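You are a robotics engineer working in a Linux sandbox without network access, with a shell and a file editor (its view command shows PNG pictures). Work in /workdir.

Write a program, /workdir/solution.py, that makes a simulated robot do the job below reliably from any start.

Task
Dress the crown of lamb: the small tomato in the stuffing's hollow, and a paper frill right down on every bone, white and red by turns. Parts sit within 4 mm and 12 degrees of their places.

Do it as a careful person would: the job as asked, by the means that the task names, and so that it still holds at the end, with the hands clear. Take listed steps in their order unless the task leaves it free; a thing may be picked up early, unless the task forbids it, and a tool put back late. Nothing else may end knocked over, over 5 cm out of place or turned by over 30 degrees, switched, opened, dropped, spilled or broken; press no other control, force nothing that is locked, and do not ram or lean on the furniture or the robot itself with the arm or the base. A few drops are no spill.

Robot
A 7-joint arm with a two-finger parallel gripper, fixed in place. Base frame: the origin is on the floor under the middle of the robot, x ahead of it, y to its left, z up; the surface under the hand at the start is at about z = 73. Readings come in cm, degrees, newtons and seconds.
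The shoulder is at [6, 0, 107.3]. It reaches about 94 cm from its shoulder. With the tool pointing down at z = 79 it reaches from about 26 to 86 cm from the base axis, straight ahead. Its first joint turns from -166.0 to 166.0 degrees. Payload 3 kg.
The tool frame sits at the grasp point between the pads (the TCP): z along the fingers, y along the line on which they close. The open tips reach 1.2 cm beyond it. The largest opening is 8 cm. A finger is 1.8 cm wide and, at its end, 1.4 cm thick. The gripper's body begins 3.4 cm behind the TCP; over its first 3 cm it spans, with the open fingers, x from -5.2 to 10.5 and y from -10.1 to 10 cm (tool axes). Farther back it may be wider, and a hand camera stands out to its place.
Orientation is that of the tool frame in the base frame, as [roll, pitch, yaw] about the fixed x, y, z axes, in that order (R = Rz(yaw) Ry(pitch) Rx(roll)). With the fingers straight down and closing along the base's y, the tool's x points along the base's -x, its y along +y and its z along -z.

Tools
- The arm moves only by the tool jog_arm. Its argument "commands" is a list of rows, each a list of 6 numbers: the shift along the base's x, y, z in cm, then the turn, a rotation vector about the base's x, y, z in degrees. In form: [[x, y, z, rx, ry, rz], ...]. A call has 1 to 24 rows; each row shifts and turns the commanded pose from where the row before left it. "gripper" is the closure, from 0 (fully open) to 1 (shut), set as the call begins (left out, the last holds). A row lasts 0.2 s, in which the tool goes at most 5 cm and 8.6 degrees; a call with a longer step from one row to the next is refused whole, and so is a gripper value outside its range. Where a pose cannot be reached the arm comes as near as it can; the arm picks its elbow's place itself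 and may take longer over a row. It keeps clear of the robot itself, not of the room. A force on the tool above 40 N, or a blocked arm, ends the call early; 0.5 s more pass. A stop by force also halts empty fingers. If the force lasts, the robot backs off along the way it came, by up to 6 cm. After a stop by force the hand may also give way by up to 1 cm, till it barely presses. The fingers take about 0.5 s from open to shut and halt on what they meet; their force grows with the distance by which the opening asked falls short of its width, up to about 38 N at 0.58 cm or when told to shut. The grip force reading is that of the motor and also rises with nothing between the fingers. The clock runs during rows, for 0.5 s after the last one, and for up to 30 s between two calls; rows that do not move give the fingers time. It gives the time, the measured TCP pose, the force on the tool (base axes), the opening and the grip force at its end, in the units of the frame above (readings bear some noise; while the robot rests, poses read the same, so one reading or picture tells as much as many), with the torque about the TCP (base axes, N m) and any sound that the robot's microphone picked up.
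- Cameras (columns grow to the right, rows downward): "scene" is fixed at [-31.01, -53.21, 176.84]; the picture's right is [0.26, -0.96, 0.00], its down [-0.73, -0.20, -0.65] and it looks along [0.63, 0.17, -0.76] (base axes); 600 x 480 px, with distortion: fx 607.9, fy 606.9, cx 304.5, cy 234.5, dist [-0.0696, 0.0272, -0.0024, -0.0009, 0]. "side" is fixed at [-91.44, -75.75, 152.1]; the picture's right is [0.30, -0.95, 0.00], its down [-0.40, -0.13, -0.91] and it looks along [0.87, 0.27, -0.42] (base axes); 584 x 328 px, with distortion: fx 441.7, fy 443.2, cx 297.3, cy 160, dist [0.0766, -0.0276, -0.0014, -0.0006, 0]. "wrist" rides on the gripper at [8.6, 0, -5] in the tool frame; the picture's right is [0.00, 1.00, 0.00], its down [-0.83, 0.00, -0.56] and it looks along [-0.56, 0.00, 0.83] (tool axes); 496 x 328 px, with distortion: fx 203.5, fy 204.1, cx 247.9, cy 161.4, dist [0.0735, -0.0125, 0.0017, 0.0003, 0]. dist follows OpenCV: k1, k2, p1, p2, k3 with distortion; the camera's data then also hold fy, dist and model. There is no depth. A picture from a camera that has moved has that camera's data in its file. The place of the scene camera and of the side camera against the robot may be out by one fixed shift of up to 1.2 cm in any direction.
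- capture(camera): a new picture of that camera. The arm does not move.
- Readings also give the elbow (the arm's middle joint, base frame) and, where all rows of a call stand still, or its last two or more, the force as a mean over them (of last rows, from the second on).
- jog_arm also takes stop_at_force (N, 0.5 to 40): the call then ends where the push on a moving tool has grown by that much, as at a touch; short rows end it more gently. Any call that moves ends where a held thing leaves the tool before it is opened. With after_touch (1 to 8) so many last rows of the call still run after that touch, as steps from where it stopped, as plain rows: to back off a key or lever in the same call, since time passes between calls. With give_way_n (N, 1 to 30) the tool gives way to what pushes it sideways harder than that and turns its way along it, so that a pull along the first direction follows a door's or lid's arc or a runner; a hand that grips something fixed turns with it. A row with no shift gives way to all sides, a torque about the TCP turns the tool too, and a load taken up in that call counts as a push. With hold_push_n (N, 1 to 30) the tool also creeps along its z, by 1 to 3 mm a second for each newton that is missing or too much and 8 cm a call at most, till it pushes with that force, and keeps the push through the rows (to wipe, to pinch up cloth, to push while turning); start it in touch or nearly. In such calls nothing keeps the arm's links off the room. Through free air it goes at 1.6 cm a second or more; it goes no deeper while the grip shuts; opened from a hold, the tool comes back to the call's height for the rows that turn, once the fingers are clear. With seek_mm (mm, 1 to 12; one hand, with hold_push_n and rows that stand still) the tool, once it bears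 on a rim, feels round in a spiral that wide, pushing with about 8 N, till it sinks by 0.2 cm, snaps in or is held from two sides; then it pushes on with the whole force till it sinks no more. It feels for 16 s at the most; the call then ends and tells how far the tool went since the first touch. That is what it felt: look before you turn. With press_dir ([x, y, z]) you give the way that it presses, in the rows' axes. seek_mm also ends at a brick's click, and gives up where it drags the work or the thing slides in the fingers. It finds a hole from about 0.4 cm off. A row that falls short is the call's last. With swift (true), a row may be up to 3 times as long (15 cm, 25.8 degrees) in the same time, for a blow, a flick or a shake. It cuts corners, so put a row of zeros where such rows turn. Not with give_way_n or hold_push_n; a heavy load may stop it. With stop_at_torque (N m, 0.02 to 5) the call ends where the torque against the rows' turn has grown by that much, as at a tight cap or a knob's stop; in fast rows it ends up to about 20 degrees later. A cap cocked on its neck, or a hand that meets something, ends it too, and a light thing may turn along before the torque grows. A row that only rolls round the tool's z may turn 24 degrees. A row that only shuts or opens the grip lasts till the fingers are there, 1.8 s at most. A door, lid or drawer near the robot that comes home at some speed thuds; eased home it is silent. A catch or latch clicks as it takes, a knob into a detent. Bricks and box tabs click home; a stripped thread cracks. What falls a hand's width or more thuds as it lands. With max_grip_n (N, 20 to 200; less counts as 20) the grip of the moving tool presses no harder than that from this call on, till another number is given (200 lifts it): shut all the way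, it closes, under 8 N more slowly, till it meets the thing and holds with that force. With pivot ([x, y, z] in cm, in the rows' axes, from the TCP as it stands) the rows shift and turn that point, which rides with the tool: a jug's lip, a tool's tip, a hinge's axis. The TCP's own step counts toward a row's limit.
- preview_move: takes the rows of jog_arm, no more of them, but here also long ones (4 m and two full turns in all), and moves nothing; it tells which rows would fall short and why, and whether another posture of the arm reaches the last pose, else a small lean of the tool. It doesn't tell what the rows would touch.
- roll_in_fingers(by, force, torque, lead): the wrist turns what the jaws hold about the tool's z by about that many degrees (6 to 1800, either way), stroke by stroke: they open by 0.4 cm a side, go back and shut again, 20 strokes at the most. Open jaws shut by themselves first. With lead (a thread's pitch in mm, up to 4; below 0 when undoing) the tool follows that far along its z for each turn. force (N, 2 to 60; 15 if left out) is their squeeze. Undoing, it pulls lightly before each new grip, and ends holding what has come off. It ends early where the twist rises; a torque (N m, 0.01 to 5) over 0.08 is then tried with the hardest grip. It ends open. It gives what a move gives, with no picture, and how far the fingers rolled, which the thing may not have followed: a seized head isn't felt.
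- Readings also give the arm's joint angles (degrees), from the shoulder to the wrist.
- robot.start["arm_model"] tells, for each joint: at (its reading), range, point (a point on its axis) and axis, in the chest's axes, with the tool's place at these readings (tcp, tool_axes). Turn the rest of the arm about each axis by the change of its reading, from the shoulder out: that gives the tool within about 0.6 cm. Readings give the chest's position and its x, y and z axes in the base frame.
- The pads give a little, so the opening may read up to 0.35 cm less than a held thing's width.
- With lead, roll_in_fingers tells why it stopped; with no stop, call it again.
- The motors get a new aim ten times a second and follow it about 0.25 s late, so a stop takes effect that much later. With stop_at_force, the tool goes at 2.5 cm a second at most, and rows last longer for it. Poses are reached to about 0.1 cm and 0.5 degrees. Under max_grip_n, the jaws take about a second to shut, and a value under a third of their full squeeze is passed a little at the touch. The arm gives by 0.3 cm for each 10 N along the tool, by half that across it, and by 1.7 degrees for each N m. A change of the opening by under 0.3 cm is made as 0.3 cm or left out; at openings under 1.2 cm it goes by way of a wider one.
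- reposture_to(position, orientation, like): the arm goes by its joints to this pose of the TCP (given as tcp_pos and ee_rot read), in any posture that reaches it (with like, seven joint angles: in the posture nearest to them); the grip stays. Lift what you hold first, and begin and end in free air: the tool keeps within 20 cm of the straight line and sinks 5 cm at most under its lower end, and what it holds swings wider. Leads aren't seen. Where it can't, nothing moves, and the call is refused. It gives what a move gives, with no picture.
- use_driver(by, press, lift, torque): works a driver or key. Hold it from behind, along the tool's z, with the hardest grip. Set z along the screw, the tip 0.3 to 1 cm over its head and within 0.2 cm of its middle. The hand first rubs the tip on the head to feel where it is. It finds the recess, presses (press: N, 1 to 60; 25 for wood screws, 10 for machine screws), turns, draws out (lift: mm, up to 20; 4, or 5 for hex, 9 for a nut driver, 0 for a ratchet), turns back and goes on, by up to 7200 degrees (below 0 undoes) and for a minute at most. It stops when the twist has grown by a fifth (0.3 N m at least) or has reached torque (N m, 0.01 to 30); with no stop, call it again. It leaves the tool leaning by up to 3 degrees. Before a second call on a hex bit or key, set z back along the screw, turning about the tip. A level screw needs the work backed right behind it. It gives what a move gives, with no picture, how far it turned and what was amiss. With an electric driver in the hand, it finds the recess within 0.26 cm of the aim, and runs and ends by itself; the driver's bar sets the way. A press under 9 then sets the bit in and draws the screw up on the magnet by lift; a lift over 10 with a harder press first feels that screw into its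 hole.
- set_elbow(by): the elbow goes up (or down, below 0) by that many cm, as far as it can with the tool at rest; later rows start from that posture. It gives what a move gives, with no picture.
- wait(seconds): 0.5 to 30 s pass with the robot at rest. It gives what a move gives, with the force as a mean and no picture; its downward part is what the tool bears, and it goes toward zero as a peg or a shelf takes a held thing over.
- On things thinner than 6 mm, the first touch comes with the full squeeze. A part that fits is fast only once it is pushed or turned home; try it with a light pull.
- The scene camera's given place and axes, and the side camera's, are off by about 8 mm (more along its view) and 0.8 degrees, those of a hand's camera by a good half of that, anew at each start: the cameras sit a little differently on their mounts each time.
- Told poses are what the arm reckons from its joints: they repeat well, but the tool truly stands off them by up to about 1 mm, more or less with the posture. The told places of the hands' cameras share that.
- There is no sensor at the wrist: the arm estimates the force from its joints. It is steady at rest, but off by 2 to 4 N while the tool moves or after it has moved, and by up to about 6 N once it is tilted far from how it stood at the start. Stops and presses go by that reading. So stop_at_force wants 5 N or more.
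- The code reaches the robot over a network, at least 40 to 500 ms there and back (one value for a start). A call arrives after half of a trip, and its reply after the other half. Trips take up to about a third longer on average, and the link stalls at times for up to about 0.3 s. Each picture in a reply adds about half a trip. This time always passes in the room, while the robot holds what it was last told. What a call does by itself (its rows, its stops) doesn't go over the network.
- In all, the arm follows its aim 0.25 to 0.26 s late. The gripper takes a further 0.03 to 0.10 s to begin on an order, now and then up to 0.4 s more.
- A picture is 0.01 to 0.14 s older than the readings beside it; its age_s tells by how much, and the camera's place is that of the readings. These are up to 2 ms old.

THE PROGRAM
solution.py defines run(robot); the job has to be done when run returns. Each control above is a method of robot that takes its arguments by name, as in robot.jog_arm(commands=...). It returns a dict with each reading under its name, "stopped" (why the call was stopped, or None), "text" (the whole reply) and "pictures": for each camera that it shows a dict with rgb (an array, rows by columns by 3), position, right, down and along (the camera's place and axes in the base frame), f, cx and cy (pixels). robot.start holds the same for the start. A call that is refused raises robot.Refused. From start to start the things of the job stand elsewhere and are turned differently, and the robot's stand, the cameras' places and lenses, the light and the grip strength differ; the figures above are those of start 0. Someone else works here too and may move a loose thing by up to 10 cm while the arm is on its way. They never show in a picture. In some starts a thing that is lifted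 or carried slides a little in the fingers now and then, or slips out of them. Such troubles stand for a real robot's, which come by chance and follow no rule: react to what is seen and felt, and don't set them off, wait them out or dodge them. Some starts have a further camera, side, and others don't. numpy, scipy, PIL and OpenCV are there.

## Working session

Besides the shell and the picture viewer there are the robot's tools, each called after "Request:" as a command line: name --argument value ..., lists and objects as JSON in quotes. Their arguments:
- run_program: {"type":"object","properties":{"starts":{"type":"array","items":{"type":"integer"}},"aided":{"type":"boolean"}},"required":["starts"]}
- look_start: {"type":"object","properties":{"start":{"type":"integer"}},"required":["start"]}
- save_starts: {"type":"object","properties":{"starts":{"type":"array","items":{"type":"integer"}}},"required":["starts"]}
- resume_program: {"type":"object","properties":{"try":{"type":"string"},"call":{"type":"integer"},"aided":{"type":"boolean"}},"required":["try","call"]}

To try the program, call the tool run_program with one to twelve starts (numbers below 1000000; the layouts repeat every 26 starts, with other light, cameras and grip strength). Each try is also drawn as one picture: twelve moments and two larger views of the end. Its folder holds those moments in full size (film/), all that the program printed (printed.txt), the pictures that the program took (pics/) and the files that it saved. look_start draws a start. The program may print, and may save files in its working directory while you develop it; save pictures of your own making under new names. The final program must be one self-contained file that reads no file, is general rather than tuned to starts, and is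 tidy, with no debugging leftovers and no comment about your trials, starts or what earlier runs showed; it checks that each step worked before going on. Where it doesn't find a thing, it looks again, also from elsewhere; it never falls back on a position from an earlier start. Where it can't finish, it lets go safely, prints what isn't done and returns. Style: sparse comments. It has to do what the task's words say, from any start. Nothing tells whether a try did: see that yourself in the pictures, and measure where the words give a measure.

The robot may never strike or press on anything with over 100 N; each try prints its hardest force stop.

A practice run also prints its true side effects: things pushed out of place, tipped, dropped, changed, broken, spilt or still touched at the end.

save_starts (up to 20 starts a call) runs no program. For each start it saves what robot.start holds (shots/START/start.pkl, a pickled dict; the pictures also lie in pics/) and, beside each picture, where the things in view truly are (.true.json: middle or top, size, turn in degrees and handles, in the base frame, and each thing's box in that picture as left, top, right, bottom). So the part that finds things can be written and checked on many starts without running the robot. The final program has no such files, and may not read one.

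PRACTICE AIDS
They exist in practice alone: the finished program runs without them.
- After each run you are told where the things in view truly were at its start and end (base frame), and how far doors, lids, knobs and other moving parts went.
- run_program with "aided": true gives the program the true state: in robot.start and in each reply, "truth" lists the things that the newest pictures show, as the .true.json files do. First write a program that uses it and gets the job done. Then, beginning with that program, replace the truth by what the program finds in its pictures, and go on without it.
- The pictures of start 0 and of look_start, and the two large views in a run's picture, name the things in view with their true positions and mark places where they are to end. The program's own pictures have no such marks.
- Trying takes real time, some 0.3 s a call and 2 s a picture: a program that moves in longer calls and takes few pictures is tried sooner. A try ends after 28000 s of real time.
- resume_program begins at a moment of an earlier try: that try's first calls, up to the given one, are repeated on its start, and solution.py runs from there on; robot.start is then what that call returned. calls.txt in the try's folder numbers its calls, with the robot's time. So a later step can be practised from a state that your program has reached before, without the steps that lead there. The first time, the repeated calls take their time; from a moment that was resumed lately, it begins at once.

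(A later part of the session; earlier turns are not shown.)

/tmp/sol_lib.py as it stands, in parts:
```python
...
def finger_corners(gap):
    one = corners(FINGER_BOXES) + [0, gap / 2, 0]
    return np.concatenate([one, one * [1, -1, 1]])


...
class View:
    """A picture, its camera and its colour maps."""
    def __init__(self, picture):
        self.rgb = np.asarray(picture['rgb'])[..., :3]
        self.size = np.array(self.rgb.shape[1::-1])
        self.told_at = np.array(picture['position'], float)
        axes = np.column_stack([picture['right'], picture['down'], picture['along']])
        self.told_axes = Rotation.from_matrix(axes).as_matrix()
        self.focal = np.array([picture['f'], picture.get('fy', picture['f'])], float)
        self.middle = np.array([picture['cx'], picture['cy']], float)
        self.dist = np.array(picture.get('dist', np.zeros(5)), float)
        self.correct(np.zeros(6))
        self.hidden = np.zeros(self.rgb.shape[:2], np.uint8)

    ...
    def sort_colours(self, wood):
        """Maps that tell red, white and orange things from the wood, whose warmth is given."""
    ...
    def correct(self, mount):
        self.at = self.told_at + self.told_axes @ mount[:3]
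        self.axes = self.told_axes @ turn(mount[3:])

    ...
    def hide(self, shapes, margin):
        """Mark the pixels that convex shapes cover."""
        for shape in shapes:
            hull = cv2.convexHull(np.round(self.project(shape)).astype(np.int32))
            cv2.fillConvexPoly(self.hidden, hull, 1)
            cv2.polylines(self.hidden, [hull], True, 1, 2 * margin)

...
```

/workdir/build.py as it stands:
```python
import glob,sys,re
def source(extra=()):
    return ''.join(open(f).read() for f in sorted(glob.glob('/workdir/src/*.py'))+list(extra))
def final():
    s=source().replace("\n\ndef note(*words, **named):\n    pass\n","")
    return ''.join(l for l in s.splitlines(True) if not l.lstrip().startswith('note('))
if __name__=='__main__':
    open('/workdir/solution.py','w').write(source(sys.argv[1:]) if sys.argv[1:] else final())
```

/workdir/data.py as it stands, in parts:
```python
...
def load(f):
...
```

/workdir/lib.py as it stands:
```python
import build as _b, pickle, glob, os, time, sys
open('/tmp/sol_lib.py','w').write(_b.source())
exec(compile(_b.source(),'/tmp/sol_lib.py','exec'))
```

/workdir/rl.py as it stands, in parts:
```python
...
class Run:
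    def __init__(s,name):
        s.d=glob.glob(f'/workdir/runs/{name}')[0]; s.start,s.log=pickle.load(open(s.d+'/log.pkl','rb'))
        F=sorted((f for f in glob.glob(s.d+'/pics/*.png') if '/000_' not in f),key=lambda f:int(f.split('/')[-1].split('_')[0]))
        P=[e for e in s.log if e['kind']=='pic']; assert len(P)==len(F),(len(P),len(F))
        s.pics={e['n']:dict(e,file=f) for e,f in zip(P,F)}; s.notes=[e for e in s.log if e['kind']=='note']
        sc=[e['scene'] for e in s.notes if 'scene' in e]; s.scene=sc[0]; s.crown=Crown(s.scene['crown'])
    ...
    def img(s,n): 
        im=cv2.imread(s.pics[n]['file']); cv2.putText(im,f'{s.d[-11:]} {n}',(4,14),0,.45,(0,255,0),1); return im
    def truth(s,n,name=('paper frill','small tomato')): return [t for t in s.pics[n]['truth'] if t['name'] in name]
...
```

Request:
run_program --starts '[100,101,102,103,104,105,106,107,108,109,110,111]'

```text
start 100: the program ran to its end; ended at 897 s after 460 calls; force stops 0; side effects: none; picture: runs/037_start100/film.png
truly, at the start (base frame, cm): paper frill middle [26.3, 65.3, 76.4], turned 135.0 degrees; paper frill middle [34.5, 73.5, 76.4], turned 135.0 degrees; paper frill middle [23.2, 52.9, 75.4], turned 64.0 degrees; paper frill middle [38.5, 69.6, 76.4], turned 135.0 degrees; paper frill middle [35.2, 49.6, 74.1], turned -97.0 degrees; paper frill middle [42.4, 65.6, 76.4], turned 135.0 degrees; paper frill middle [30.4, 69.4, 76.4], turned 135.0 degrees; paper frill middle [26.2, 74.5, 75.4], turned -89.0 degrees; paper frill middle [33.9, 64.3, 76.4], turned -137.0 degrees; paper frill middle [40.9, 73.3, 76.4], turned -91.0 degrees; paper frill middle [40.0, 59.9, 76.4], turned -59.0 degrees; paper frill middle [46.5, 69.7, 76.4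], turned 135.0 degrees; small tomato middle [51.1, 26.4, 74.8], turned -87.0 degrees
truly, at the end (base frame, cm): paper frill middle [62.8, 48.4, 86.7], turned -13.0 degrees; paper frill middle [60.7, 44.7, 86.7], turned 2.0 degrees; paper frill middle [49.0, 44.7, 86.7], turned 2.0 degrees; paper frill middle [47.0, 48.3, 86.7], turned -177.0 degrees; paper frill middle [60.7, 56.3, 86.7], turned 44.0 degrees; paper frill middle [48.9, 56.3, 86.7], turned 168.0 degrees; paper frill middle [52.8, 58.6, 86.7], turned 9.0 degrees; paper frill middle [57.0, 58.4, 86.7], turned 130.0 degrees; paper frill middle [57.0, 42.5, 86.7], turned -136.0 degrees; paper frill middle [52.7, 42.5, 86.7], turned 35.0 degrees; paper frill middle [46.8, 52.6, 86.7], turned 10.0 degrees; paper frill middle [62.8, 52.6, 86.7], turned -142.0 degrees; small tomato middle [54.8, 50.4, 83.9], turned -50.0 degrees
Looking again: the arm was stopped on its way.
The crown is dressed.

start 101: the program ran to its end; ended at 714 s after 411 calls; force stops 0; side effects: none; picture: runs/037_start101/film.png
truly, at the start (base frame, cm): paper frill middle [56.1, 27.7, 76.4], turned 90.0 degrees; paper frill middle [62.9, 35.5, 75.4], turned 67.0 degrees; paper frill middle [56.1, 22.1, 76.4], turned 90.0 degrees; paper frill middle [67.7, 22.2, 76.4], turned 90.0 degrees; paper frill middle [46.5, 6.6, 75.4], turned 44.0 degrees; paper frill middle [68.2, 15.4, 76.4], turned -164.0 degrees; paper frill middle [54.9, 33.9, 75.4], turned -103.0 degrees; paper frill middle [80.0, 32.8, 75.4], turned -170.0 degrees; paper frill middle [61.9, 22.2, 76.4], turned 90.0 degrees; paper frill middle [73.5, 22.2, 76.4], turned 90.0 degrees; paper frill middle [62.1, 11.7, 75.0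], turned -2.0 degrees; paper frill middle [73.5, 16.6, 76.4], turned 90.0 degrees; small tomato middle [62.7, -21.3, 74.8], turned 101.0 degrees; drip cup middle [53.7, -31.1, 74.8], turned 90.0 degrees; drip cup middle [61.3, -31.1, 74.8], turned 90.0 degrees; drip cup middle [53.7, -38.2, 74.8], turned 90.0 degrees
truly, at the end (base frame, cm): paper frill middle [72.8, -3.0, 86.7], turned 53.0 degrees; paper frill middle [57.3, 1.0, 86.7], turned 45.0 degrees; paper frill middle [68.6, -10.2, 86.7], turned 15.0 degrees; paper frill middle [64.5, -11.1, 86.7], turned 121.0 degrees; paper frill middle [68.6, 4.2, 86.7], turned -32.0 degrees; paper frill middle [71.5, 1.1, 86.7], turned -173.0 degrees; paper frill middle [60.3, -10.1, 86.7], turned 79.0 degrees; paper frill middle [57.4, -7.0, 86.7], turned 8.0 degrees; paper frill middle [60.4, 4.2, 86.7], turned 144.0 degrees; paper frill middle [71.5, -7.1, 86.7], turned 40.0 degrees; paper frill middle [56.2, -3.0, 86.7], turned 165.0 degrees; paper frill middle [64.5, 5.3, 86.7], turned 30.0 degrees; small tomato middle [64.5, -2.9, 83.9], turned -86.0 degrees; drip cup middle [53.7, -31.1, 74.8], turned 90.0 degrees; drip cup middle [61.3, -31.1, 74.8], turned 90.0 degrees; drip cup middle [53.7, -38.2, 74.8], turned 90.0 degrees
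The crown is dressed.

start 102: the program ran to its end; ended at 905 s after 466 calls; force stops 0; side effects: none; picture: runs/037_start102/film.png
truly, at the start (base frame, cm): paper frill middle [54.2, 30.9, 76.4], turned 91.0 degrees; paper frill middle [65.8, 31.2, 76.4], turned 91.0 degrees; paper frill middle [54.3, 25.3, 76.4], turned 91.0 degrees; paper frill middle [65.9, 25.6, 76.4], turned 91.0 degrees; paper frill middle [45.6, 16.5, 75.4], turned -5.0 degrees; paper frill middle [66.0, 20.0, 76.4], turned 91.0 degrees; paper frill middle [60.0, 31.0, 76.4], turned 91.0 degrees; paper frill middle [65.6, 39.4, 75.4], turned 138.0 degrees; paper frill middle [60.1, 25.5, 76.4], turned 91.0 degrees; paper frill middle [71.7, 25.7, 76.4], turned 91.0 degrees; paper frill middle [60.2, 19.9, 76.4], turned 91.0 degrees; paper frill middle [77.2, 18.5, 74.1], turned -97.0 degrees; small tomato middle [49.8, -18.1, 74.8], turned 17.0 degrees; lamb crown roast middle [64.5, 2.0, 80.5], turned -90.0 degrees; serving platter middle [64.5, 2.0, 74.0], turned 90.0 degrees
truly, at the end (base frame, cm): paper frill middle [60.4, -5.2, 86.7], turned 96.0 degrees; paper frill middle [64.4, 10.2, 86.7], turned 122.0 degrees; paper frill middle [60.3, 9.2, 86.7], turned 25.0 degrees; paper frill middle [71.6, -2.0, 86.7], turned -163.0 degrees; paper frill middle [56.2, 2.0, 86.7], turned 48.0 degrees; paper frill middle [64.5, -6.2, 86.7], turned 137.0 degrees; paper frill middle [68.7, -5.2, 86.7], turned 145.0 degrees; paper frill middle [57.4, 6.1, 86.7], turned -176.0 degrees; paper frill middle [72.8, 2.0, 86.7], turned 63.0 degrees; paper frill middle [71.6, 6.1, 86.7], turned 69.0 degrees; paper frill middle [68.6, 9.2, 86.7], turned 84.0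 degrees; paper frill middle [57.3, -2.1, 86.7], turned -39.0 degrees; small tomato middle [64.5, 1.9, 83.9], turned -43.0 degrees; lamb crown roast middle [64.5, 2.0, 80.5], turned -90.0 degrees; serving platter middle [64.5, 2.0, 74.0], turned 90.0 degrees
Looking again: the crown is no longer where it was.
The crown is dressed.

start 103: the program ran to its end; ended at 1281 s after 736 calls; force stops 0; side effects: grill glass tipped; grill glass was pushed out of place; picture: runs/037_start103/film.png
truly, at the start (base frame, cm): paper frill middle [44.1, 21.4, 75.4], turned 52.0 degrees; paper frill middle [67.5, 34.5, 75.4], turned -150.0 degrees; paper frill middle [55.1, 22.4, 76.4], turned 88.0 degrees; paper frill middle [66.7, 21.9, 76.4], turned 88.0 degrees; paper frill middle [57.9, 10.5, 74.1], turned -40.0 degrees; paper frill middle [66.5, 16.3, 76.4], turned 88.0 degrees; paper frill middle [56.9, 34.9, 75.4], turned 148.0 degrees; paper frill middle [72.9, 34.9, 75.4], turned 130.0 degrees; paper frill middle [60.9, 22.1, 76.4], turned 88.0 degrees; paper frill middle [72.5, 21.6, 76.4], turned 88.0 degrees; paper frill middle [60.7, 16.5, 76.4], turned 88.0 degrees; paper frill middle [72.3, 16.0, 76.4], turned 88.0 degrees; small tomato middle [55.4, -22.7, 74.8], turned 64.0 degrees; frill board middle [63.8, 22.0, 74.3], turned -92.0 degrees
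truly, at the end (base frame, cm): paper frill middle [57.3, -7.1, 86.7], turned -32.0 degrees; paper frill middle [56.2, -2.9, 86.7], turned -164.0 degrees; paper frill middle [64.5, -11.3, 86.7], turned -58.0 degrees; paper frill middle [60.4, -10.2, 86.7], turned 103.0 degrees; paper frill middle [71.7, 1.2, 86.7], turned -47.0 degrees; paper frill middle [68.7, -10.1, 86.7], turned 166.0 degrees; paper frill middle [57.4, 1.2, 86.7], turned 180.0 degrees; paper frill middle [72.6, -2.9, 86.7], turned 107.0 degrees; paper frill middle [71.7, -7.1, 86.7], turned 67.0 degrees; paper frill middle [68.7, 4.2, 86.7], turned 96.0 degrees; paper frill middle [64.5, 5.3, 86.7], turned 119.0 degrees; paper frill middle [60.4, 4.2, 86.7], turned 158.0 degrees; small tomato middle [64.4, -3.0, 83.9], turned -115.0 degrees; frill board middle [63.8, 22.0, 74.3], turned -92.0 degrees
Looking again: a thing is no longer where it was.
Looking again: the hand met something on its way down.
The crown is dressed.

start 104: the program ran to its end; ended at 730 s after 416 calls; force stops 0; side effects: none; picture: runs/037_start104/film.png
truly, at the start (base frame, cm): paper frill middle [58.3, -19.2, 76.4], turned 45.0 degrees; paper frill middle [66.5, -27.4, 76.4], turned 45.0 degrees; paper frill middle [55.9, -25.1, 76.4], turned -147.0 degrees; paper frill middle [62.5, -31.4, 76.4], turned 45.0 degrees; paper frill middle [41.2, -19.1, 75.4], turned 36.0 degrees; paper frill middle [58.5, -35.4, 76.4], turned 45.0 degrees; paper frill middle [62.4, -23.3, 76.4], turned 45.0 degrees; paper frill middle [77.9, -32.6, 75.4], turned 125.0 degrees; paper frill middle [58.8, -28.9, 76.4], turned -11.0 degrees; paper frill middle [66.6, -35.5, 76.4], turned 45.0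 degrees; paper frill middle [54.4, -31.3, 76.4], turned 45.0 degrees; paper frill middle [62.6, -39.5, 76.4], turned 45.0 degrees; small tomato middle [21.6, -42.4, 74.8], turned 56.0 degrees
truly, at the end (base frame, cm): paper frill middle [49.2, -53.5, 86.7], turned -106.0 degrees; paper frill middle [35.5, -45.5, 86.7], turned 90.0 degrees; paper frill middle [41.3, -55.7, 86.7], turned 80.0 degrees; paper frill middle [45.6, -55.7, 86.7], turned 122.0 degrees; paper frill middle [37.6, -41.9, 86.7], turned 9.0 degrees; paper frill middle [37.6, -53.6, 86.7], turned 75.0 degrees; paper frill middle [51.4, -45.6, 86.7], turned 17.0 degrees; paper frill middle [41.4, -39.7, 86.7], turned 141.0 degrees; paper frill middle [45.6, -39.7, 86.7], turned 166.0 degrees; paper frill middle [51.4, -49.9, 86.7], turned 47.0 degrees; paper frill middle [35.5, -49.8, 86.7], turned -52.0 degrees; paper frill middle [49.2, -41.8, 86.7], turned -25.0 degrees; small tomato middle [43.4, -47.6, 83.9], turned -140.0 degrees
Looking again: a thing is no longer where it was.
The crown is dressed.

start 105: the program ran to its end; ended at 588 s after 342 calls; force stops 0; side effects: none; picture: runs/037_start105/film.png
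truly, at the start (base frame, cm): paper frill middle [22.8, 61.8, 76.4], turned 135.0 degrees; paper frill middle [34.0, 72.3, 76.4], turned 120.0 degrees; paper frill middle [26.7, 57.8, 76.4], turned 135.0 degrees; paper frill middle [34.9, 66.0, 76.4], turned 135.0 degrees; paper frill middle [28.0, 42.7, 75.4], turned 3.0 degrees; paper frill middle [38.9, 62.1, 76.4], turned 135.0 degrees; paper frill middle [26.9, 65.9, 76.4], turned 135.0 degrees; paper frill middle [40.3, 79.0, 75.4], turned -40.0 degrees; paper frill middle [30.8, 61.9, 76.4], turned 135.0 degrees; paper frill middle [46.8, 71.2, 75.4], turned 126.0 degrees; paper frill middle [35.8, 53.7, 75.4], turned 35.0 degrees; paper frill middle [44.1, 66.8, 76.4], turned 151.0 degrees; small tomato middle [67.1, 35.4, 74.8], turned 162.0 degrees; lamb crown roast middle [51.3, 47.0, 80.5], turned -45.0 degrees; frill board middle [32.9, 64.0, 74.3], turned -45.0 degrees; serving platter middle [51.3, 47.0, 74.0], turned 135.0 degrees
truly, at the end (base frame, cm): paper frill middle [43.3, 49.2, 86.7], turned -179.0 degrees; paper frill middle [59.1, 49.2, 86.7], turned 36.0 degrees; paper frill middle [53.5, 39.0, 86.7], turned 129.0 degrees; paper frill middle [53.4, 55.0, 86.7], turned -121.0 degrees; paper frill middle [57.0, 52.9, 86.7], turned -50.0 degrees; paper frill middle [57.1, 41.3, 86.7], turned -178.0 degrees; paper frill middle [59.3, 44.9, 86.7], turned -118.0 degrees; paper frill middle [49.2, 39.1, 86.7], turned 79.0 degrees; paper frill middle [49.1, 55.0, 86.7], turned 129.0 degrees; paper frill middle [43.3, 45.0, 86.7], turned 11.0 degrees; paper frill middle [45.4, 41.1, 86.7], turned 20.0 degrees; paper frill middle [45.4, 52.9, 86.7], turned 106.0 degrees; small tomato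 middle [51.2, 47.1, 83.9], turned -33.0 degrees; lamb crown roast middle [51.3, 47.0, 80.5], turned -45.0 degrees; frill board middle [32.9, 64.0, 74.3], turned -45.0 degrees; serving platter middle [51.3, 47.0, 74.0], turned 135.0 degrees
The crown is dressed.

start 106: the program ran to its end; ended at 785 s after 380 calls; force stops 0; side effects: none; picture: runs/037_start106/film.png
truly, at the start (base frame, cm): paper frill middle [26.3, 65.3, 76.4], turned 135.0 degrees; paper frill middle [34.5, 73.5, 76.4], turned 135.0 degrees; paper frill middle [30.3, 61.4, 76.4], turned 135.0 degrees; paper frill middle [38.5, 69.6, 76.4], turned 135.0 degrees; paper frill middle [31.4, 50.8, 75.4], turned -174.0 degrees; paper frill middle [42.4, 65.6, 76.4], turned 135.0 degrees; paper frill middle [30.4, 69.4, 76.4], turned 135.0 degrees; paper frill middle [33.2, 80.7, 75.4], turned 161.0 degrees; paper frill middle [35.6, 66.2, 76.4], turned 4.0 degrees; paper frill middle [42.6, 73.7, 76.4], turned 135.0 degrees; paper frill middle [37.1, 58.0, 76.4], turned 85.0 degrees; paper frill middle [46.5, 69.7, 76.4], turned 135.0 degrees; small tomato middle [43.6, 31.0, 74.8], turned 37.0 degrees; drip cup middle [67.0, 23.0, 74.8], turned 135.0 degrees; drip cup middle [72.1, 18.0, 74.8], turned 135.0 degrees; drip cup middle [72.4, 28.4, 74.8], turned 135.0 degrees
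truly, at the end (base frame, cm): paper frill middle [62.8, 52.7, 86.7], turned 76.0 degrees; paper frill middle [46.9, 52.7, 86.7], turned 97.0 degrees; paper frill middle [46.8, 48.5, 86.7], turned -134.0 degrees; paper frill middle [48.9, 44.8, 86.7], turned 91.0 degrees; paper frill middle [60.7, 44.7, 86.7], turned 159.0 degrees; paper frill middle [56.9, 42.6, 86.7], turned 137.0 degrees; paper frill middle [57.0, 58.6, 86.7], turned -28.0 degrees; paper frill middle [60.7, 56.4, 86.7], turned 34.0 degrees; paper frill middle [48.9, 56.4, 86.7], turned -3.0 degrees; paper frill middle [52.7, 58.4, 86.7], turned 144.0 degrees; paper frill middle [52.7, 42.6, 86.7], turned -42.0 degrees; paper frill middle [62.7, 48.4, 86.7], turned 112.0 degrees; small tomato middle [54.7, 50.8, 83.9], turned 173.0 degrees; drip cup middle [67.0, 23.0, 74.8], turned 135.0 degrees; drip cup middle [72.1, 18.0, 74.8], turned 135.0 degrees; drip cup middle [72.4, 28.4, 74.8], turned 135.0 degrees
The crown is dressed.

start 107: the program ran to its end; ended at 785 s after 518 calls; force stops 0; side effects: none; picture: runs/037_start107/film.png
truly, at the start (base frame, cm): paper frill middle [27.4, 60.2, 76.4], turned 139.0 degrees; paper frill middle [35.1, 68.9, 76.4], turned 139.0 degrees; paper frill middle [31.6, 56.5, 76.4], turned 139.0 degrees; paper frill middle [39.3, 65.2, 76.4], turned 139.0 degrees; paper frill middle [28.9, 35.3, 75.4], turned 101.0 degrees; paper frill middle [43.5, 61.5, 76.4], turned 139.0 degrees; paper frill middle [31.2, 64.5, 76.4], turned 139.0 degrees; paper frill middle [40.0, 75.3, 76.4], turned 112.0 degrees; paper frill middle [35.5, 60.8, 76.4], turned 139.0 degrees; paper frill middle [43.1, 69.6, 76.4], turned 139.0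 degrees; paper frill middle [39.7, 57.1, 76.4], turned 139.0 degrees; paper frill middle [46.5, 64.9, 76.4], turned -20.0 degrees; small tomato middle [50.3, 22.1, 74.8], turned 126.0 degrees
truly, at the end (base frame, cm): paper frill middle [48.9, 37.6, 86.7], turned -163.0 degrees; paper frill middle [46.9, 41.3, 86.7], turned -134.0 degrees; paper frill middle [52.6, 51.4, 86.7], turned 133.0 degrees; paper frill middle [60.6, 37.5, 86.7], turned 172.0 degrees; paper frill middle [62.8, 41.3, 86.7], turned 154.0 degrees; paper frill middle [57.0, 51.3, 86.7], turned 140.0 degrees; paper frill middle [60.7, 49.2, 86.7], turned 110.0 degrees; paper frill middle [62.7, 45.6, 86.7], turned 90.0 degrees; paper frill middle [56.9, 35.4, 86.7], turned 133.0 degrees; paper frill middle [52.6, 35.5, 86.7], turned -26.0 degrees; paper frill middle [46.8, 45.6, 86.7], turned -166.0 degrees; paper frill middle [49.1, 49.2, 86.7], turned -11.0 degrees; small tomato middle [55.0, 43.3, 83.9], turned 20.0 degrees
Looking again: the crown is no longer where it was.
Looking again: the crown is no longer where it was.
The crown is dressed.

start 108: the program ran to its end; ended at 649 s after 343 calls; force stops 0; side effects: none; picture: runs/037_start108/film.png
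truly, at the start (base frame, cm): paper frill middle [15.7, 68.9, 76.4], turned 135.0 degrees; paper frill middle [23.9, 77.1, 76.4], turned 135.0 degrees; paper frill middle [19.7, 64.9, 76.4], turned 135.0 degrees; paper frill middle [27.9, 73.1, 76.4], turned 135.0 degrees; paper frill middle [19.1, 47.7, 75.4], turned -170.0 degrees; paper frill middle [31.8, 69.2, 76.4], turned 135.0 degrees; paper frill middle [19.8, 73.0, 76.4], turned 135.0 degrees; paper frill middle [17.3, 80.9, 75.4], turned -96.0 degrees; paper frill middle [23.8, 69.0, 76.4], turned 135.0 degrees; paper frill middle [32.0, 77.2, 76.4], turned 135.0 degrees; paper frill middle [28.0, 46.6, 75.4], turned 72.0 degrees; paper frill middle [35.9, 73.3, 76.4], turned 135.0 degrees; small tomato middle [43.2, 30.8, 74.8], turned -139.0 degrees; drip cup middle [56.4, 26.6, 74.8], turned 135.0 degrees; lamb crown roast middle [44.2, 54.1, 80.5], turned -45.0 degrees; drip cup middle [61.8, 32.0, 74.8], turned 135.0 degrees
truly, at the end (base frame, cm): paper frill middle [42.1, 62.1, 86.7], turned 121.0 degrees; paper frill middle [52.1, 56.2, 86.7], turned 75.0 degrees; paper frill middle [52.2, 51.9, 86.7], turned -171.0 degrees; paper frill middle [36.3, 51.9, 86.7], turned -134.0 degrees; paper frill middle [50.1, 59.9, 86.7], turned 129.0 degrees; paper frill middle [50.1, 48.2, 86.7], turned 168.0 degrees; paper frill middle [36.3, 56.1, 86.7], turned -171.0 degrees; paper frill middle [46.4, 61.9, 86.7], turned 138.0 degrees; paper frill middle [46.4, 46.1, 86.7], turned 129.0 degrees; paper frill middle [42.0, 46.1, 86.7], turned -113.0 degrees; paper frill middle [38.4, 48.2, 86.7], turned 152.0 degrees; paper frill middle [38.3, 59.8, 86.7], turned -155.0 degrees; small tomato middle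 [44.3, 54.0, 83.9], turned 40.0 degrees; drip cup middle [56.4, 26.6, 74.8], turned 135.0 degrees; lamb crown roast middle [44.2, 54.1, 80.5], turned -45.0 degrees; drip cup middle [61.8, 32.0, 74.8], turned 135.0 degrees
The crown is dressed.

start 109: the program ran to its end; ended at 610 s after 345 calls; force stops 0; side effects: none; picture: runs/037_start109/film.png
truly, at the start (base frame, cm): paper frill middle [21.6, 59.2, 76.4], turned 137.0 degrees; paper frill middle [25.8, 67.3, 76.4], turned 144.0 degrees; paper frill middle [25.7, 55.3, 76.4], turned 137.0 degrees; paper frill middle [33.7, 63.8, 76.4], turned 137.0 degrees; paper frill middle [29.8, 51.5, 76.4], turned 137.0 degrees; paper frill middle [37.7, 60.0, 76.4], turned 137.0 degrees; paper frill middle [28.4, 78.3, 75.4], turned 68.0 degrees; paper frill middle [36.1, 82.4, 75.4], turned -96.0 degrees; paper frill middle [29.7, 59.6, 76.4], turned 137.0 degrees; paper frill middle [37.6, 68.0, 76.4], turned 137.0 degrees; paper frill middle [33.8, 55.7, 76.4], turned 137.0 degrees; paper frill middle [44.3, 65.1, 76.4], turned -28.0 degrees; small tomato middle [64.1, 31.6, 74.8], turned 111.0 degrees; drip cup middle [63.5, 19.5, 74.8], turned 135.0 degrees
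truly, at the end (base frame, cm): paper frill middle [59.3, 44.9, 86.7], turned -169.0 degrees; paper frill middle [59.2, 49.0, 86.7], turned 127.0 degrees; paper frill middle [45.4, 41.2, 86.7], turned 53.0 degrees; paper frill middle [53.5, 55.0, 86.7], turned -128.0 degrees; paper frill middle [53.4, 39.0, 86.7], turned 131.0 degrees; paper frill middle [57.2, 41.2, 86.7], turned -178.0 degrees; paper frill middle [57.1, 52.9, 86.7], turned -29.0 degrees; paper frill middle [49.3, 39.1, 86.7], turned -43.0 degrees; paper frill middle [49.2, 55.0, 86.7], turned 132.0 degrees; paper frill middle [43.3, 44.9, 86.7], turned 113.0 degrees; paper frill middle [43.3, 49.3, 86.7], turned -169.0 degrees; paper frill middle [45.5, 52.9, 86.7], turned 20.0 degrees; small tomato middle [51.3, 47.1, 83.9], turned -17.0 degrees; drip cup middle [63.5, 19.5, 74.8], turned 135.0 degrees
The crown is dressed.

start 110: the program ran to its end; ended at 866 s after 513 calls; force stops 0; side effects: none; picture: runs/037_start110/film.png
truly, at the start (base frame, cm): paper frill middle [43.1, 18.8, 75.4], turned -123.0 degrees; paper frill middle [69.5, 26.8, 76.4], turned 35.0 degrees; paper frill middle [54.8, 22.0, 76.4], turned 90.0 degrees; paper frill middle [66.4, 22.0, 76.4], turned 90.0 degrees; paper frill middle [52.1, 15.0, 76.4], turned -148.0 degrees; paper frill middle [66.4, 16.4, 76.4], turned 90.0 degrees; paper frill middle [60.6, 27.6, 76.4], turned 90.0 degrees; paper frill middle [68.6, 34.4, 75.4], turned -44.0 degrees; paper frill middle [60.6, 22.0, 76.4], turned 90.0 degrees; paper frill middle [77.7, 19.1, 74.1], turned -69.0 degrees; paper frill middle [60.6, 16.4, 76.4], turned 90.0 degrees; paper frill middle [72.2, 16.4, 76.4], turned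 90.0 degrees; small tomato middle [50.0, -21.2, 74.8], turned 14.0 degrees; lamb crown roast middle [64.5, -3.0, 80.5], turned -90.0 degrees; serving platter middle [64.5, -3.0, 74.0], turned 90.0 degrees; drip cup middle [53.7, -31.1, 74.8], turned 90.0 degrees
truly, at the end (base frame, cm): paper frill middle [57.4, 1.2, 86.7], turned -130.0 degrees; paper frill middle [68.8, 4.1, 86.7], turned 165.0 degrees; paper frill middle [71.8, -7.1, 86.7], turned 68.0 degrees; paper frill middle [72.9, -3.0, 86.7], turned 74.0 degrees; paper frill middle [57.4, -7.1, 86.7], turned 107.0 degrees; paper frill middle [68.7, -10.2, 86.7], turned 152.0 degrees; paper frill middle [71.8, 1.2, 86.7], turned -168.0 degrees; paper frill middle [60.6, 4.2, 86.7], turned 53.0 degrees; paper frill middle [64.6, -11.3, 86.7], turned 114.0 degrees; paper frill middle [56.3, -2.9, 86.7], turned -31.0 degrees; paper frill middle [64.6, 5.3, 86.7], turned 114.0 degrees; paper frill middle [60.4, -10.1, 86.7], turned 105.0 degrees; small tomato middle [64.8, -3.1, 83.9], turned 51.0 degrees; lamb crown roast middle [64.6, -3.0, 80.5], turned -90.0 degrees; serving platter middle [64.5, -3.0, 74.0], turned 90.0 degrees; drip cup middle [53.7, -31.1, 74.8], turned 90.0 degrees
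Looking again: a thing is no longer where it was.
The crown is dressed.

start 111: the program ran to its end; ended at 3051 s after 1895 calls; force stops 0; side effects: none; picture: runs/037_start111/film.png
truly, at the start (base frame, cm): paper frill middle [64.8, 37.6, 76.4], turned 90.0 degrees; paper frill middle [76.4, 37.6, 76.4], turned 90.0 degrees; paper frill middle [64.8, 32.0, 76.4], turned 90.0 degrees; paper frill middle [76.4, 32.0, 76.4], turned 90.0 degrees; paper frill middle [52.5, 19.9, 75.4], turned -125.0 degrees; paper frill middle [76.4, 26.4, 76.4], turned 90.0 degrees; paper frill middle [70.5, 44.2, 75.4], turned 113.0 degrees; paper frill middle [81.4, 45.2, 75.4], turned 1.0 degrees; paper frill middle [70.6, 32.0, 76.4], turned 90.0 degrees; paper frill middle [88.0, 31.6, 75.4], turned 11.0 degrees; paper frill middle [70.6, 26.4, 76.4], turned 90.0 degrees; paper frill middle [82.2, 26.4, 76.4], turned 90.0 degrees; small tomato middle [73.5, -13.7, 74.8], turned 96.0 degrees
truly, at the end (base frame, cm): paper frill middle [74.6, 15.3, 86.7], turned 56.0 degrees; paper frill middle [78.7, 14.2, 86.7], turned 95.0 degrees; paper frill middle [67.3, 11.3, 86.7], turned -134.0 degrees; paper frill middle [70.4, 14.3, 86.7], turned 136.0 degrees; paper frill middle [74.4, -1.2, 86.7], turned -65.0 degrees; paper frill middle [70.3, -0.1, 86.7], turned 122.0 degrees; paper frill middle [81.7, 11.2, 86.7], turned -10.0 degrees; paper frill middle [66.2, 7.2, 86.7], turned 77.0 degrees; paper frill middle [67.2, 3.0, 86.7], turned 112.0 degrees; paper frill middle [82.8, 7.0, 86.7], turned -48.0 degrees; paper frill middle [81.6, 2.9, 86.7], turned -179.0 degrees; paper frill middle [78.6, -0.2, 86.7], turned 74.0 degrees; small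 tomato middle [74.5, 7.0, 83.9], turned 103.0 degrees
Looking again: a thing is no longer where it was.
Looking again: the crown is no longer where it was.
Looking again: a frill missed its bone.
Looking again: a thing is no longer where it was.
Looking again: a frill missed its bone.
Looking again: a frill missed its bone.
Looking again: a thing is no longer where it was.
Looking again: a frill did not go down.
The crown is dressed.
```

View /workdir/runs/037_start103/film.png

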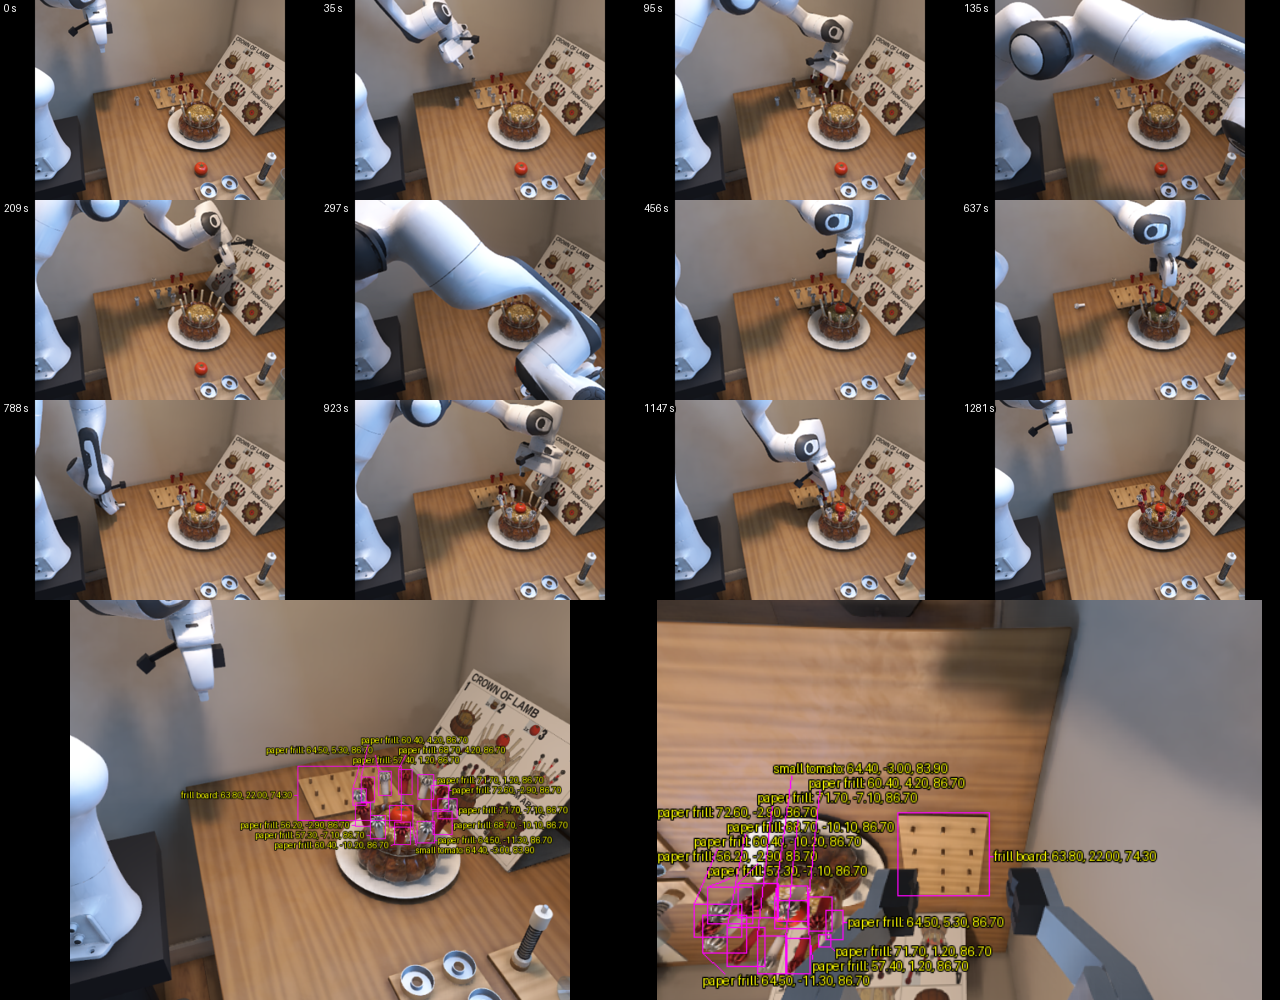

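```bash
cd /workdir; ls runs/037_start103/pics | wc -l; grep -c . runs/037_start103/calls.txt; grep -v "jog_arm$\|capture$" runs/037_start103/calls.txt | head -20; ls runs/037_start103/film
```

```text
454
736
144 223.6 s reposture_to
157 250.2 s reposture_to
163 260.0 s reposture_to
196 317.9 s reposture_to
216 353.0 s reposture_to
227 371.7 s reposture_to
326 566.2 s reposture_to
418 709.7 s reposture_to
466 798.1 s reposture_to
557 953.5 s reposture_to
574 1003.3 s reposture_to
595 1043.0 s reposture_to
682 1190.4 s reposture_to
736 1280.8 s reposture_to
00_0s.png
01_35s.png
02_95s.png
03_135s.png
04_209s.png
05_297s.png
06_456s.png
07_637s.png
08_788s.png
09_923s.png
10_1147s.png
11_1281s.png
```

```bash
cd /workdir && python build.py dev/log.py
```

```text
(no output)
```

Request:
run_program --starts '[103,111,110,107]' --aided true

```text
start 103: the program ran to its end; ended at 687 s after 372 calls; force stops 0; side effects: none; picture: runs/038_start103/film.png
truly, at the start (base frame, cm): paper frill middle [44.1, 21.4, 75.4], turned 52.0 degrees; paper frill middle [67.5, 34.5, 75.4], turned -150.0 degrees; paper frill middle [55.1, 22.4, 76.4], turned 88.0 degrees; paper frill middle [66.7, 21.9, 76.4], turned 88.0 degrees; paper frill middle [57.9, 10.5, 74.1], turned -40.0 degrees; paper frill middle [66.5, 16.3, 76.4], turned 88.0 degrees; paper frill middle [56.9, 34.9, 75.4], turned 148.0 degrees; paper frill middle [72.9, 34.9, 75.4], turned 130.0 degrees; paper frill middle [60.9, 22.1, 76.4], turned 88.0 degrees; paper frill middle [72.5, 21.6, 76.4], turned 88.0 degrees; paper frill middle [60.7, 16.5, 76.4], turned 88.0 degrees; paper frill middle [72.3, 16.0, 76.4], turned 88.0 degrees; small tomato middle [55.4, -22.7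, 74.8], turned 64.0 degrees; frill board middle [63.8, 22.0, 74.3], turned -92.0 degrees
truly, at the end (base frame, cm): paper frill middle [71.7, 1.2, 86.7], turned -79.0 degrees; paper frill middle [68.4, -10.0, 86.7], turned 122.0 degrees; paper frill middle [64.5, -11.2, 86.7], turned -60.0 degrees; paper frill middle [68.7, 4.2, 86.7], turned 103.0 degrees; paper frill middle [57.3, 1.2, 86.7], turned 76.0 degrees; paper frill middle [60.4, -10.1, 86.7], turned 103.0 degrees; paper frill middle [57.3, -7.0, 86.7], turned -63.0 degrees; paper frill middle [56.2, -3.0, 86.7], turned 121.0 degrees; paper frill middle [71.7, -7.1, 86.7], turned 67.0 degrees; paper frill middle [72.8, -2.9, 86.7], turned 66.0 degrees; paper frill middle [64.5, 5.3, 86.7], turned 120.0 degrees; paper frill middle [60.4, 4.3, 86.7], turned 159.0 degrees; small tomato middle [64.5, -2.7, 83.9], turned -85.0 degrees; frill board middle [63.8, 22.0, 74.3], turned -92.0 degrees
The crown is dressed.

start 111: the program ran to its end; ended at 780 s after 461 calls; force stops 0; side effects: none; picture: runs/038_start111/film.png
truly, at the start (base frame, cm): paper frill middle [64.8, 37.6, 76.4], turned 90.0 degrees; paper frill middle [76.4, 37.6, 76.4], turned 90.0 degrees; paper frill middle [64.8, 32.0, 76.4], turned 90.0 degrees; paper frill middle [76.4, 32.0, 76.4], turned 90.0 degrees; paper frill middle [52.5, 19.9, 75.4], turned -125.0 degrees; paper frill middle [76.4, 26.4, 76.4], turned 90.0 degrees; paper frill middle [70.5, 44.2, 75.4], turned 113.0 degrees; paper frill middle [81.4, 45.2, 75.4], turned 1.0 degrees; paper frill middle [70.6, 32.0, 76.4], turned 90.0 degrees; paper frill middle [88.0, 31.6, 75.4], turned 11.0 degrees; paper frill middle [70.6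, 26.4, 76.4], turned 90.0 degrees; paper frill middle [82.2, 26.4, 76.4], turned 90.0 degrees; small tomato middle [73.5, -13.7, 74.8], turned 96.0 degrees
truly, at the end (base frame, cm): paper frill middle [74.5, -1.3, 86.7], turned 126.0 degrees; paper frill middle [78.6, 14.2, 86.7], turned 5.0 degrees; paper frill middle [81.7, 11.2, 86.7], turned -152.0 degrees; paper frill middle [78.6, -0.2, 86.7], turned 161.0 degrees; paper frill middle [67.3, 2.9, 86.7], turned -101.0 degrees; paper frill middle [70.3, -0.1, 86.7], turned 106.0 degrees; paper frill middle [81.6, 2.8, 86.7], turned 39.0 degrees; paper frill middle [66.2, 7.1, 86.7], turned 18.0 degrees; paper frill middle [67.3, 11.2, 86.7], turned 167.0 degrees; paper frill middle [82.6, 7.1, 86.7], turned -50.0 degrees; paper frill middle [74.5, 15.3, 86.7], turned 113.0 degrees; paper frill middle [70.3, 14.2, 86.7], turned 114.0 degrees; small tomato middle [74.5, 7.0, 83.9], turned 103.0 degrees
Looking again: a thing slipped out of the fingers.
The crown is dressed.

start 110: the program ran to its end; ended at 742 s after 449 calls; force stops 0; side effects: none; picture: runs/038_start110/film.png
truly, at the start (base frame, cm): paper frill middle [43.1, 18.8, 75.4], turned -123.0 degrees; paper frill middle [69.5, 26.8, 76.4], turned 35.0 degrees; paper frill middle [54.8, 22.0, 76.4], turned 90.0 degrees; paper frill middle [66.4, 22.0, 76.4], turned 90.0 degrees; paper frill middle [52.1, 15.0, 76.4], turned -148.0 degrees; paper frill middle [66.4, 16.4, 76.4], turned 90.0 degrees; paper frill middle [60.6, 27.6, 76.4], turned 90.0 degrees; paper frill middle [68.6, 34.4, 75.4], turned -44.0 degrees; paper frill middle [60.6, 22.0, 76.4], turned 90.0 degrees; paper frill middle [77.7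, 19.1, 74.1], turned -69.0 degrees; paper frill middle [60.6, 16.4, 76.4], turned 90.0 degrees; paper frill middle [72.2, 16.4, 76.4], turned 90.0 degrees; small tomato middle [50.0, -21.2, 74.8], turned 14.0 degrees; lamb crown roast middle [64.5, -3.0, 80.5], turned -90.0 degrees; serving platter middle [64.5, -3.0, 74.0], turned 90.0 degrees; drip cup middle [53.7, -31.1, 74.8], turned 90.0 degrees
truly, at the end (base frame, cm): paper frill middle [68.7, -10.2, 86.7], turned -87.0 degrees; paper frill middle [57.4, -7.1, 86.7], turned 35.0 degrees; paper frill middle [60.4, -10.2, 86.7], turned 91.0 degrees; paper frill middle [71.7, 1.2, 86.7], turned 74.0 degrees; paper frill middle [56.2, -3.0, 86.7], turned 81.0 degrees; paper frill middle [64.6, -11.3, 86.7], turned 132.0 degrees; paper frill middle [72.8, -3.0, 86.7], turned -68.0 degrees; paper frill middle [71.7, -7.1, 86.7], turned -68.0 degrees; paper frill middle [60.4, 4.2, 86.7], turned 136.0 degrees; paper frill middle [57.5, 1.2, 86.7], turned -45.0 degrees; paper frill middle [68.7, 4.2, 86.7], turned 82.0 degrees; paper frill middle [64.6, 5.3, 86.7], turned 129.0 degrees; small tomato middle [64.7, -3.1, 83.9], turned 61.0 degrees; lamb crown roast middle [64.5, -3.0, 80.5], turned -90.0 degrees; serving platter middle [64.5, -3.0, 74.0], turned 90.0 degrees; drip cup middle [53.7, -31.1, 74.8], turned 90.0 degrees
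Looking again: a thing is no longer where it was.
The crown is dressed.

start 107: the program ran to its end; ended at 561 s after 344 calls; force stops 0; side effects: none; picture: runs/038_start107/film.png
truly, at the start (base frame, cm): paper frill middle [27.4, 60.2, 76.4], turned 139.0 degrees; paper frill middle [35.1, 68.9, 76.4], turned 139.0 degrees; paper frill middle [31.6, 56.5, 76.4], turned 139.0 degrees; paper frill middle [39.3, 65.2, 76.4], turned 139.0 degrees; paper frill middle [28.9, 35.3, 75.4], turned 101.0 degrees; paper frill middle [43.5, 61.5, 76.4], turned 139.0 degrees; paper frill middle [31.2, 64.5, 76.4], turned 139.0 degrees; paper frill middle [40.0, 75.3, 76.4], turned 112.0 degrees; paper frill middle [35.5, 60.8, 76.4], turned 139.0 degrees; paper frill middle [43.1, 69.6, 76.4], turned 139.0 degrees; paper frill middle [39.7, 57.1, 76.4], turned 139.0 degrees; paper frill middle [46.5, 64.9, 76.4], turned -20.0 degrees; small tomato middle [50.3, 22.1, 74.8], turned 126.0 degrees
truly, at the end (base frame, cm): paper frill middle [49.0, 37.6, 86.7], turned -171.0 degrees; paper frill middle [46.9, 41.3, 86.7], turned -139.0 degrees; paper frill middle [52.7, 51.5, 86.7], turned 133.0 degrees; paper frill middle [60.6, 37.6, 86.7], turned -178.0 degrees; paper frill middle [62.8, 41.4, 86.7], turned 155.0 degrees; paper frill middle [52.7, 35.5, 86.7], turned -57.0 degrees; paper frill middle [60.7, 49.3, 86.7], turned 110.0 degrees; paper frill middle [62.7, 45.5, 86.7], turned 91.0 degrees; paper frill middle [56.9, 35.5, 86.7], turned 137.0 degrees; paper frill middle [57.0, 51.3, 86.7], turned 153.0 degrees; paper frill middle [46.8, 45.6, 86.7], turned -167.0 degrees; paper frill middle [49.1, 49.2, 86.7], turned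 -10.0 degrees; small tomato middle [54.9, 43.4, 83.9], turned 21.0 degrees
The crown is dressed.
```

```bash
cd /workdir && ls runs/037_start103/pics | head -8; cat runs/037_start103/pics/$(ls runs/037_start103/pics | grep json | sed -n 5p); cat > raw.py <<'E'
from lib import *
import json
from rl import sheet, gray
class Raw:
    """Pictures of a run without a log."""
    def __init__(s,name):
        s.d='/workdir/runs/'+name
        F=sorted((f for f in glob.glob(s.d+'/pics/*.png') if '/000_' not in f),key=lambda f:int(f.split('/')[-1].split('_')[0]))
        C=[l.split() for l in open(s.d+'/calls.txt')]; P=[(int(c[0]),float(c[1])) for c in C if c[-1]=='capture']; assert len(P)==len(F),(len(P),len(F))
        s.files={n:f for (n,t),f in zip(P,F)}; s.t=dict(P); s.ns=list(s.files); s.mount=np.zeros(6); s.wood=None
        j=s.js(s.ns[0]); s.eye_at=np.array([8.6,0,-5]); s.eye_axes=Rotation.from_matrix(np.array([[0,1,0],[-.83,0,-.56],[-.56,0,.83]]).T).as_matrix()
    def js(s,n): return json.load(open(s.files[n][:-4]+'.json'))
    def pose(s,n):
        j=s.js(n); A=Rotation.from_matrix(np.column_stack([j['right'],j['down'],j['along']])).as_matrix(); R=A@s.eye_axes.T
        return np.array(j['position'])-R@s.eye_at,R
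    def view(s,n,gap=8):
        j=s.js(n); j['rgb']=cv2.imread(s.files[n])[...,::-1].copy(); v=View(j); p,R=s.pose(n); v.correct(s.mount); v.hide(finger_corners(gap)@R.T+p,7)
        if s.wood: v.sort_colours(s.wood)
        v.n=n; return v
    def img(s,n):
        im=cv2.imread(s.files[n]); cv2.putText(im,f'{s.d[-11:]} {n}',(4,14),0,.45,(0,255,0),1); return im
    def list(s,a=0,b=9999):
        for n in s.ns:
            if a<=n<=b:
                p,R=s.pose(n); j=s.js(n); al=np.array(j['along']); c=np.array(j['position']); hit=c+al*(75.5-c[2])/al[2]
                print(n,int(s.t[n]),p.round(0),'t%d'%np.degrees(np.arccos(-R[2,2])),'looks',hit[:2].round(0),end=' | ')
E
python -c "
from raw import *
Raw('037_start103').list(70,345)"
```

```text
000_scene.json
000_scene.png
000_side.json
000_side.png
000_wrist.json
000_wrist.png
002_wrist.json
002_wrist.png
{"position": [65.2, 6.04, 100.7], "right": [0.9983, -0.0583, -0.0007], "down": [-0.0424, -0.7351, 0.6767], "along": [-0.0399, -0.6755, -0.7363], "f": 203.5, "cx": 247.9, "cy": 161.4, "fy": 204.1, "dist": [0.0735, -0.0125, 0.0017, 0.0003, 0], "model": "radial", "age_s": 0.029}71 100 [62. 11. 84.] t22 looks [59. 10.] | 74 105 [58. 15. 84.] t22 looks [58. 12.] | 78 115 [47. -4. 96.] t37 looks [41. -3.] | 80 116 [47. -1. 96.] t37 looks [42. -0.] | 82 117 [49. -4. 96.] t37 looks [44. -3.] | 84 120 [45. 16. 96.] t37 looks [41. 20.] | 86 122 [47. 18. 96.] t38 looks [43. 22.] | 88 123 [47. 14. 96.] t38 looks [43. 18.] | 91 128 [71. -6. 96.] t37 looks [76. -2.] | 93 129 [73. -7. 96.] t37 looks [77. -4.] | 95 130 [69. -7. 96.] t37 looks [74. -4.] | 97 134 [ 71. -40.  96.] t37 looks [ 76. -37.] | 99 135 [ 73. -42.  96.] t36 looks [ 77. -39.] | 101 136 [ 69. -42.  96.] t37 looks [ 74. -39.] | 104 154 [76. 29. 96.] t30 looks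 [76. 32.] | 106 155 [78. 29. 96.] t30 looks [78. 32.] | 108 156 [76. 27. 96.] t30 looks [76. 29.] | 111 162 [ 59. -26.  96.] t37 looks [ 53. -26.] | 113 163 [ 59. -23.  96.] t37 looks [ 53. -23.] | 115 164 [ 61. -26.  96.] t37 looks [ 56. -26.] | 117 167 [ 46. -17.  96.] t37 looks [ 41. -14.] | 119 168 [ 48. -16.  96.] t37 looks [ 43. -13.] | 121 169 [ 48. -19.  96.] t37 looks [ 43. -16.] | 124 176 [73. 24. 96.] t11 looks [75. 21.] | 126 177 [74. 25. 96.] t11 looks [77. 23.] | 128 178 [74. 22. 96.] t11 looks [77. 19.] | 130 196 [81. 17. 84.] t21 looks [83. 20.] | 133 202 [81. 22. 84.] t28 looks [84. 20.] | 135 205 [80. 24. 83.] t39 looks [84. 21.] | 139 213 [ 63. -43.  86.] t26 looks [ 61. -45.] | 141 216 [ 65. -45.  86.] t21 looks [ 61. -45.] | 145 223 [ 61. -41.  86.] t21 looks [ 61. -45.] | 147 227 [ 63. -48.  83.] t39 looks [ 62. -53.] | 149 230 [ 66. -49.  84.] t38 looks [ 63. -53.] | 151 233 [ 61. -55.  84.] t1 looks [ 61. -54.] | 154 241 [ 73. -14.  87.] t28 looks [ 71. -11.] | 159 253 [ 73. -12.  88.] t1 looks [ 70. -10.] | 161 255 [ 68. -14.  87.] t22 looks [ 71. -10.] | 164 260 [ 74. -28.  90.] t40 looks [ 72. -34.] | 167 265 [ 67. -34.  90.] t0 looks [ 72. -34.] | 170 271 [ 72. -39.  90.] t1 looks [ 72. -34.] | 172 273 [ 72. -46.  86.] t12 looks [ 72. -47.] | 176 283 [ 66. -47.  85.] t39 looks [ 71. -46.] | 178 285 [ 71. -47.  86.] t12 looks [ 71. -46.] | 180 288 [ 52. -50.  84.] t34 looks [ 54. -46.] | 182 291 [ 54. -44.  85.] t0 looks [ 54. -45.] | 184 293 [ 49. -50.  82.] t47 looks [ 53. -46.] | 186 297 [ 58. -36.  83.] t39 looks [ 61. -31.] | 188 300 [ 62. -37.  83.] t40 looks [ 62. -32.] | 190 303 [ 59. -30.  85.] t22 looks [ 62. -31.] | 192 306 [ 68. -50.  83.] t34 looks [ 72. -48.] | 197 318 [ 68. -48.  83.] t22 looks [ 71. -49.] | 199 321 [ 72. -48.  84.]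 t12 looks [ 73. -49.] | 202 326 [ 57. -35.  84.] t39 looks [ 61. -38.] | 205 331 [ 61. -41.  85.] t0 looks [ 62. -39.] | 208 337 [ 61. -33.  84.] t39 looks [ 62. -38.] | 210 341 [ 54. -35.  85.] t28 looks [ 53. -39.] | 213 345 [ 51. -39.  86.] t0 looks [ 52. -39.] | 217 353 [ 53. -37.  86.] t0 looks [ 53. -38.] | 219 355 [ 52. -41.  86.] t28 looks [ 53. -38.] | 221 357 [ 57. -38.  86.] t21 looks [ 53. -38.] | 223 360 [ 54. -45.  84.] t47 looks [ 53. -38.] | 229 375 [ 55. -22.  83.] t0 looks [ 55. -23.] | 245 405 [ 64.  -3. 105.] t0 looks [79. -3.] | 248 410 [65. -3. 97.] t8 looks [ 64. -17.] | 250 413 [65. -3. 97.] t11 looks [69. -4.] | 252 416 [65. -3. 97.] t8 looks [78.  2.] | 254 419 [65. -3. 97.] t8 looks [66. 12.] | 256 423 [65. -3. 97.] t0 looks [56.  0.] | 261 435 [64. -2. 92.] t0 looks [67. -8.] | 274 458 [ 64.  -3. 105.] t0 looks [79. -3.] | 277 462 [65. -3. 97.] t8 looks [ 64. -17.] | 279 466 [65. -3. 97.] t10 looks [69. -4.] | 281 468 [65. -3. 97.] t8 looks [78.  2.] | 283 472 [65. -3. 97.] t8 looks [66. 11.] | 285 475 [65. -3. 97.] t0 looks [56.  0.] | 291 499 [61. 17. 85.] t0 looks [61. 16.] | 299 512 [64.  7. 92.] t16 looks [70. -2.] | 304 520 [64.  8. 95.] t16 looks [72. -4.] | 307 528 [61. 22. 85.] t0 looks [61. 21.] | 317 546 [73. -7. 92.] t15 looks [ 69. -11.] | 322 554 [74. -8. 95.] t16 looks [ 69. -13.] | 328 569 [55. 23. 85.] t0 looks [54. 24.] | 336 586 [ 64. -12.  92.] t15 looks [ 69. -11.] | 342 596 [ 64. -13.  95.] t16 looks [ 70. -12.] | 
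```

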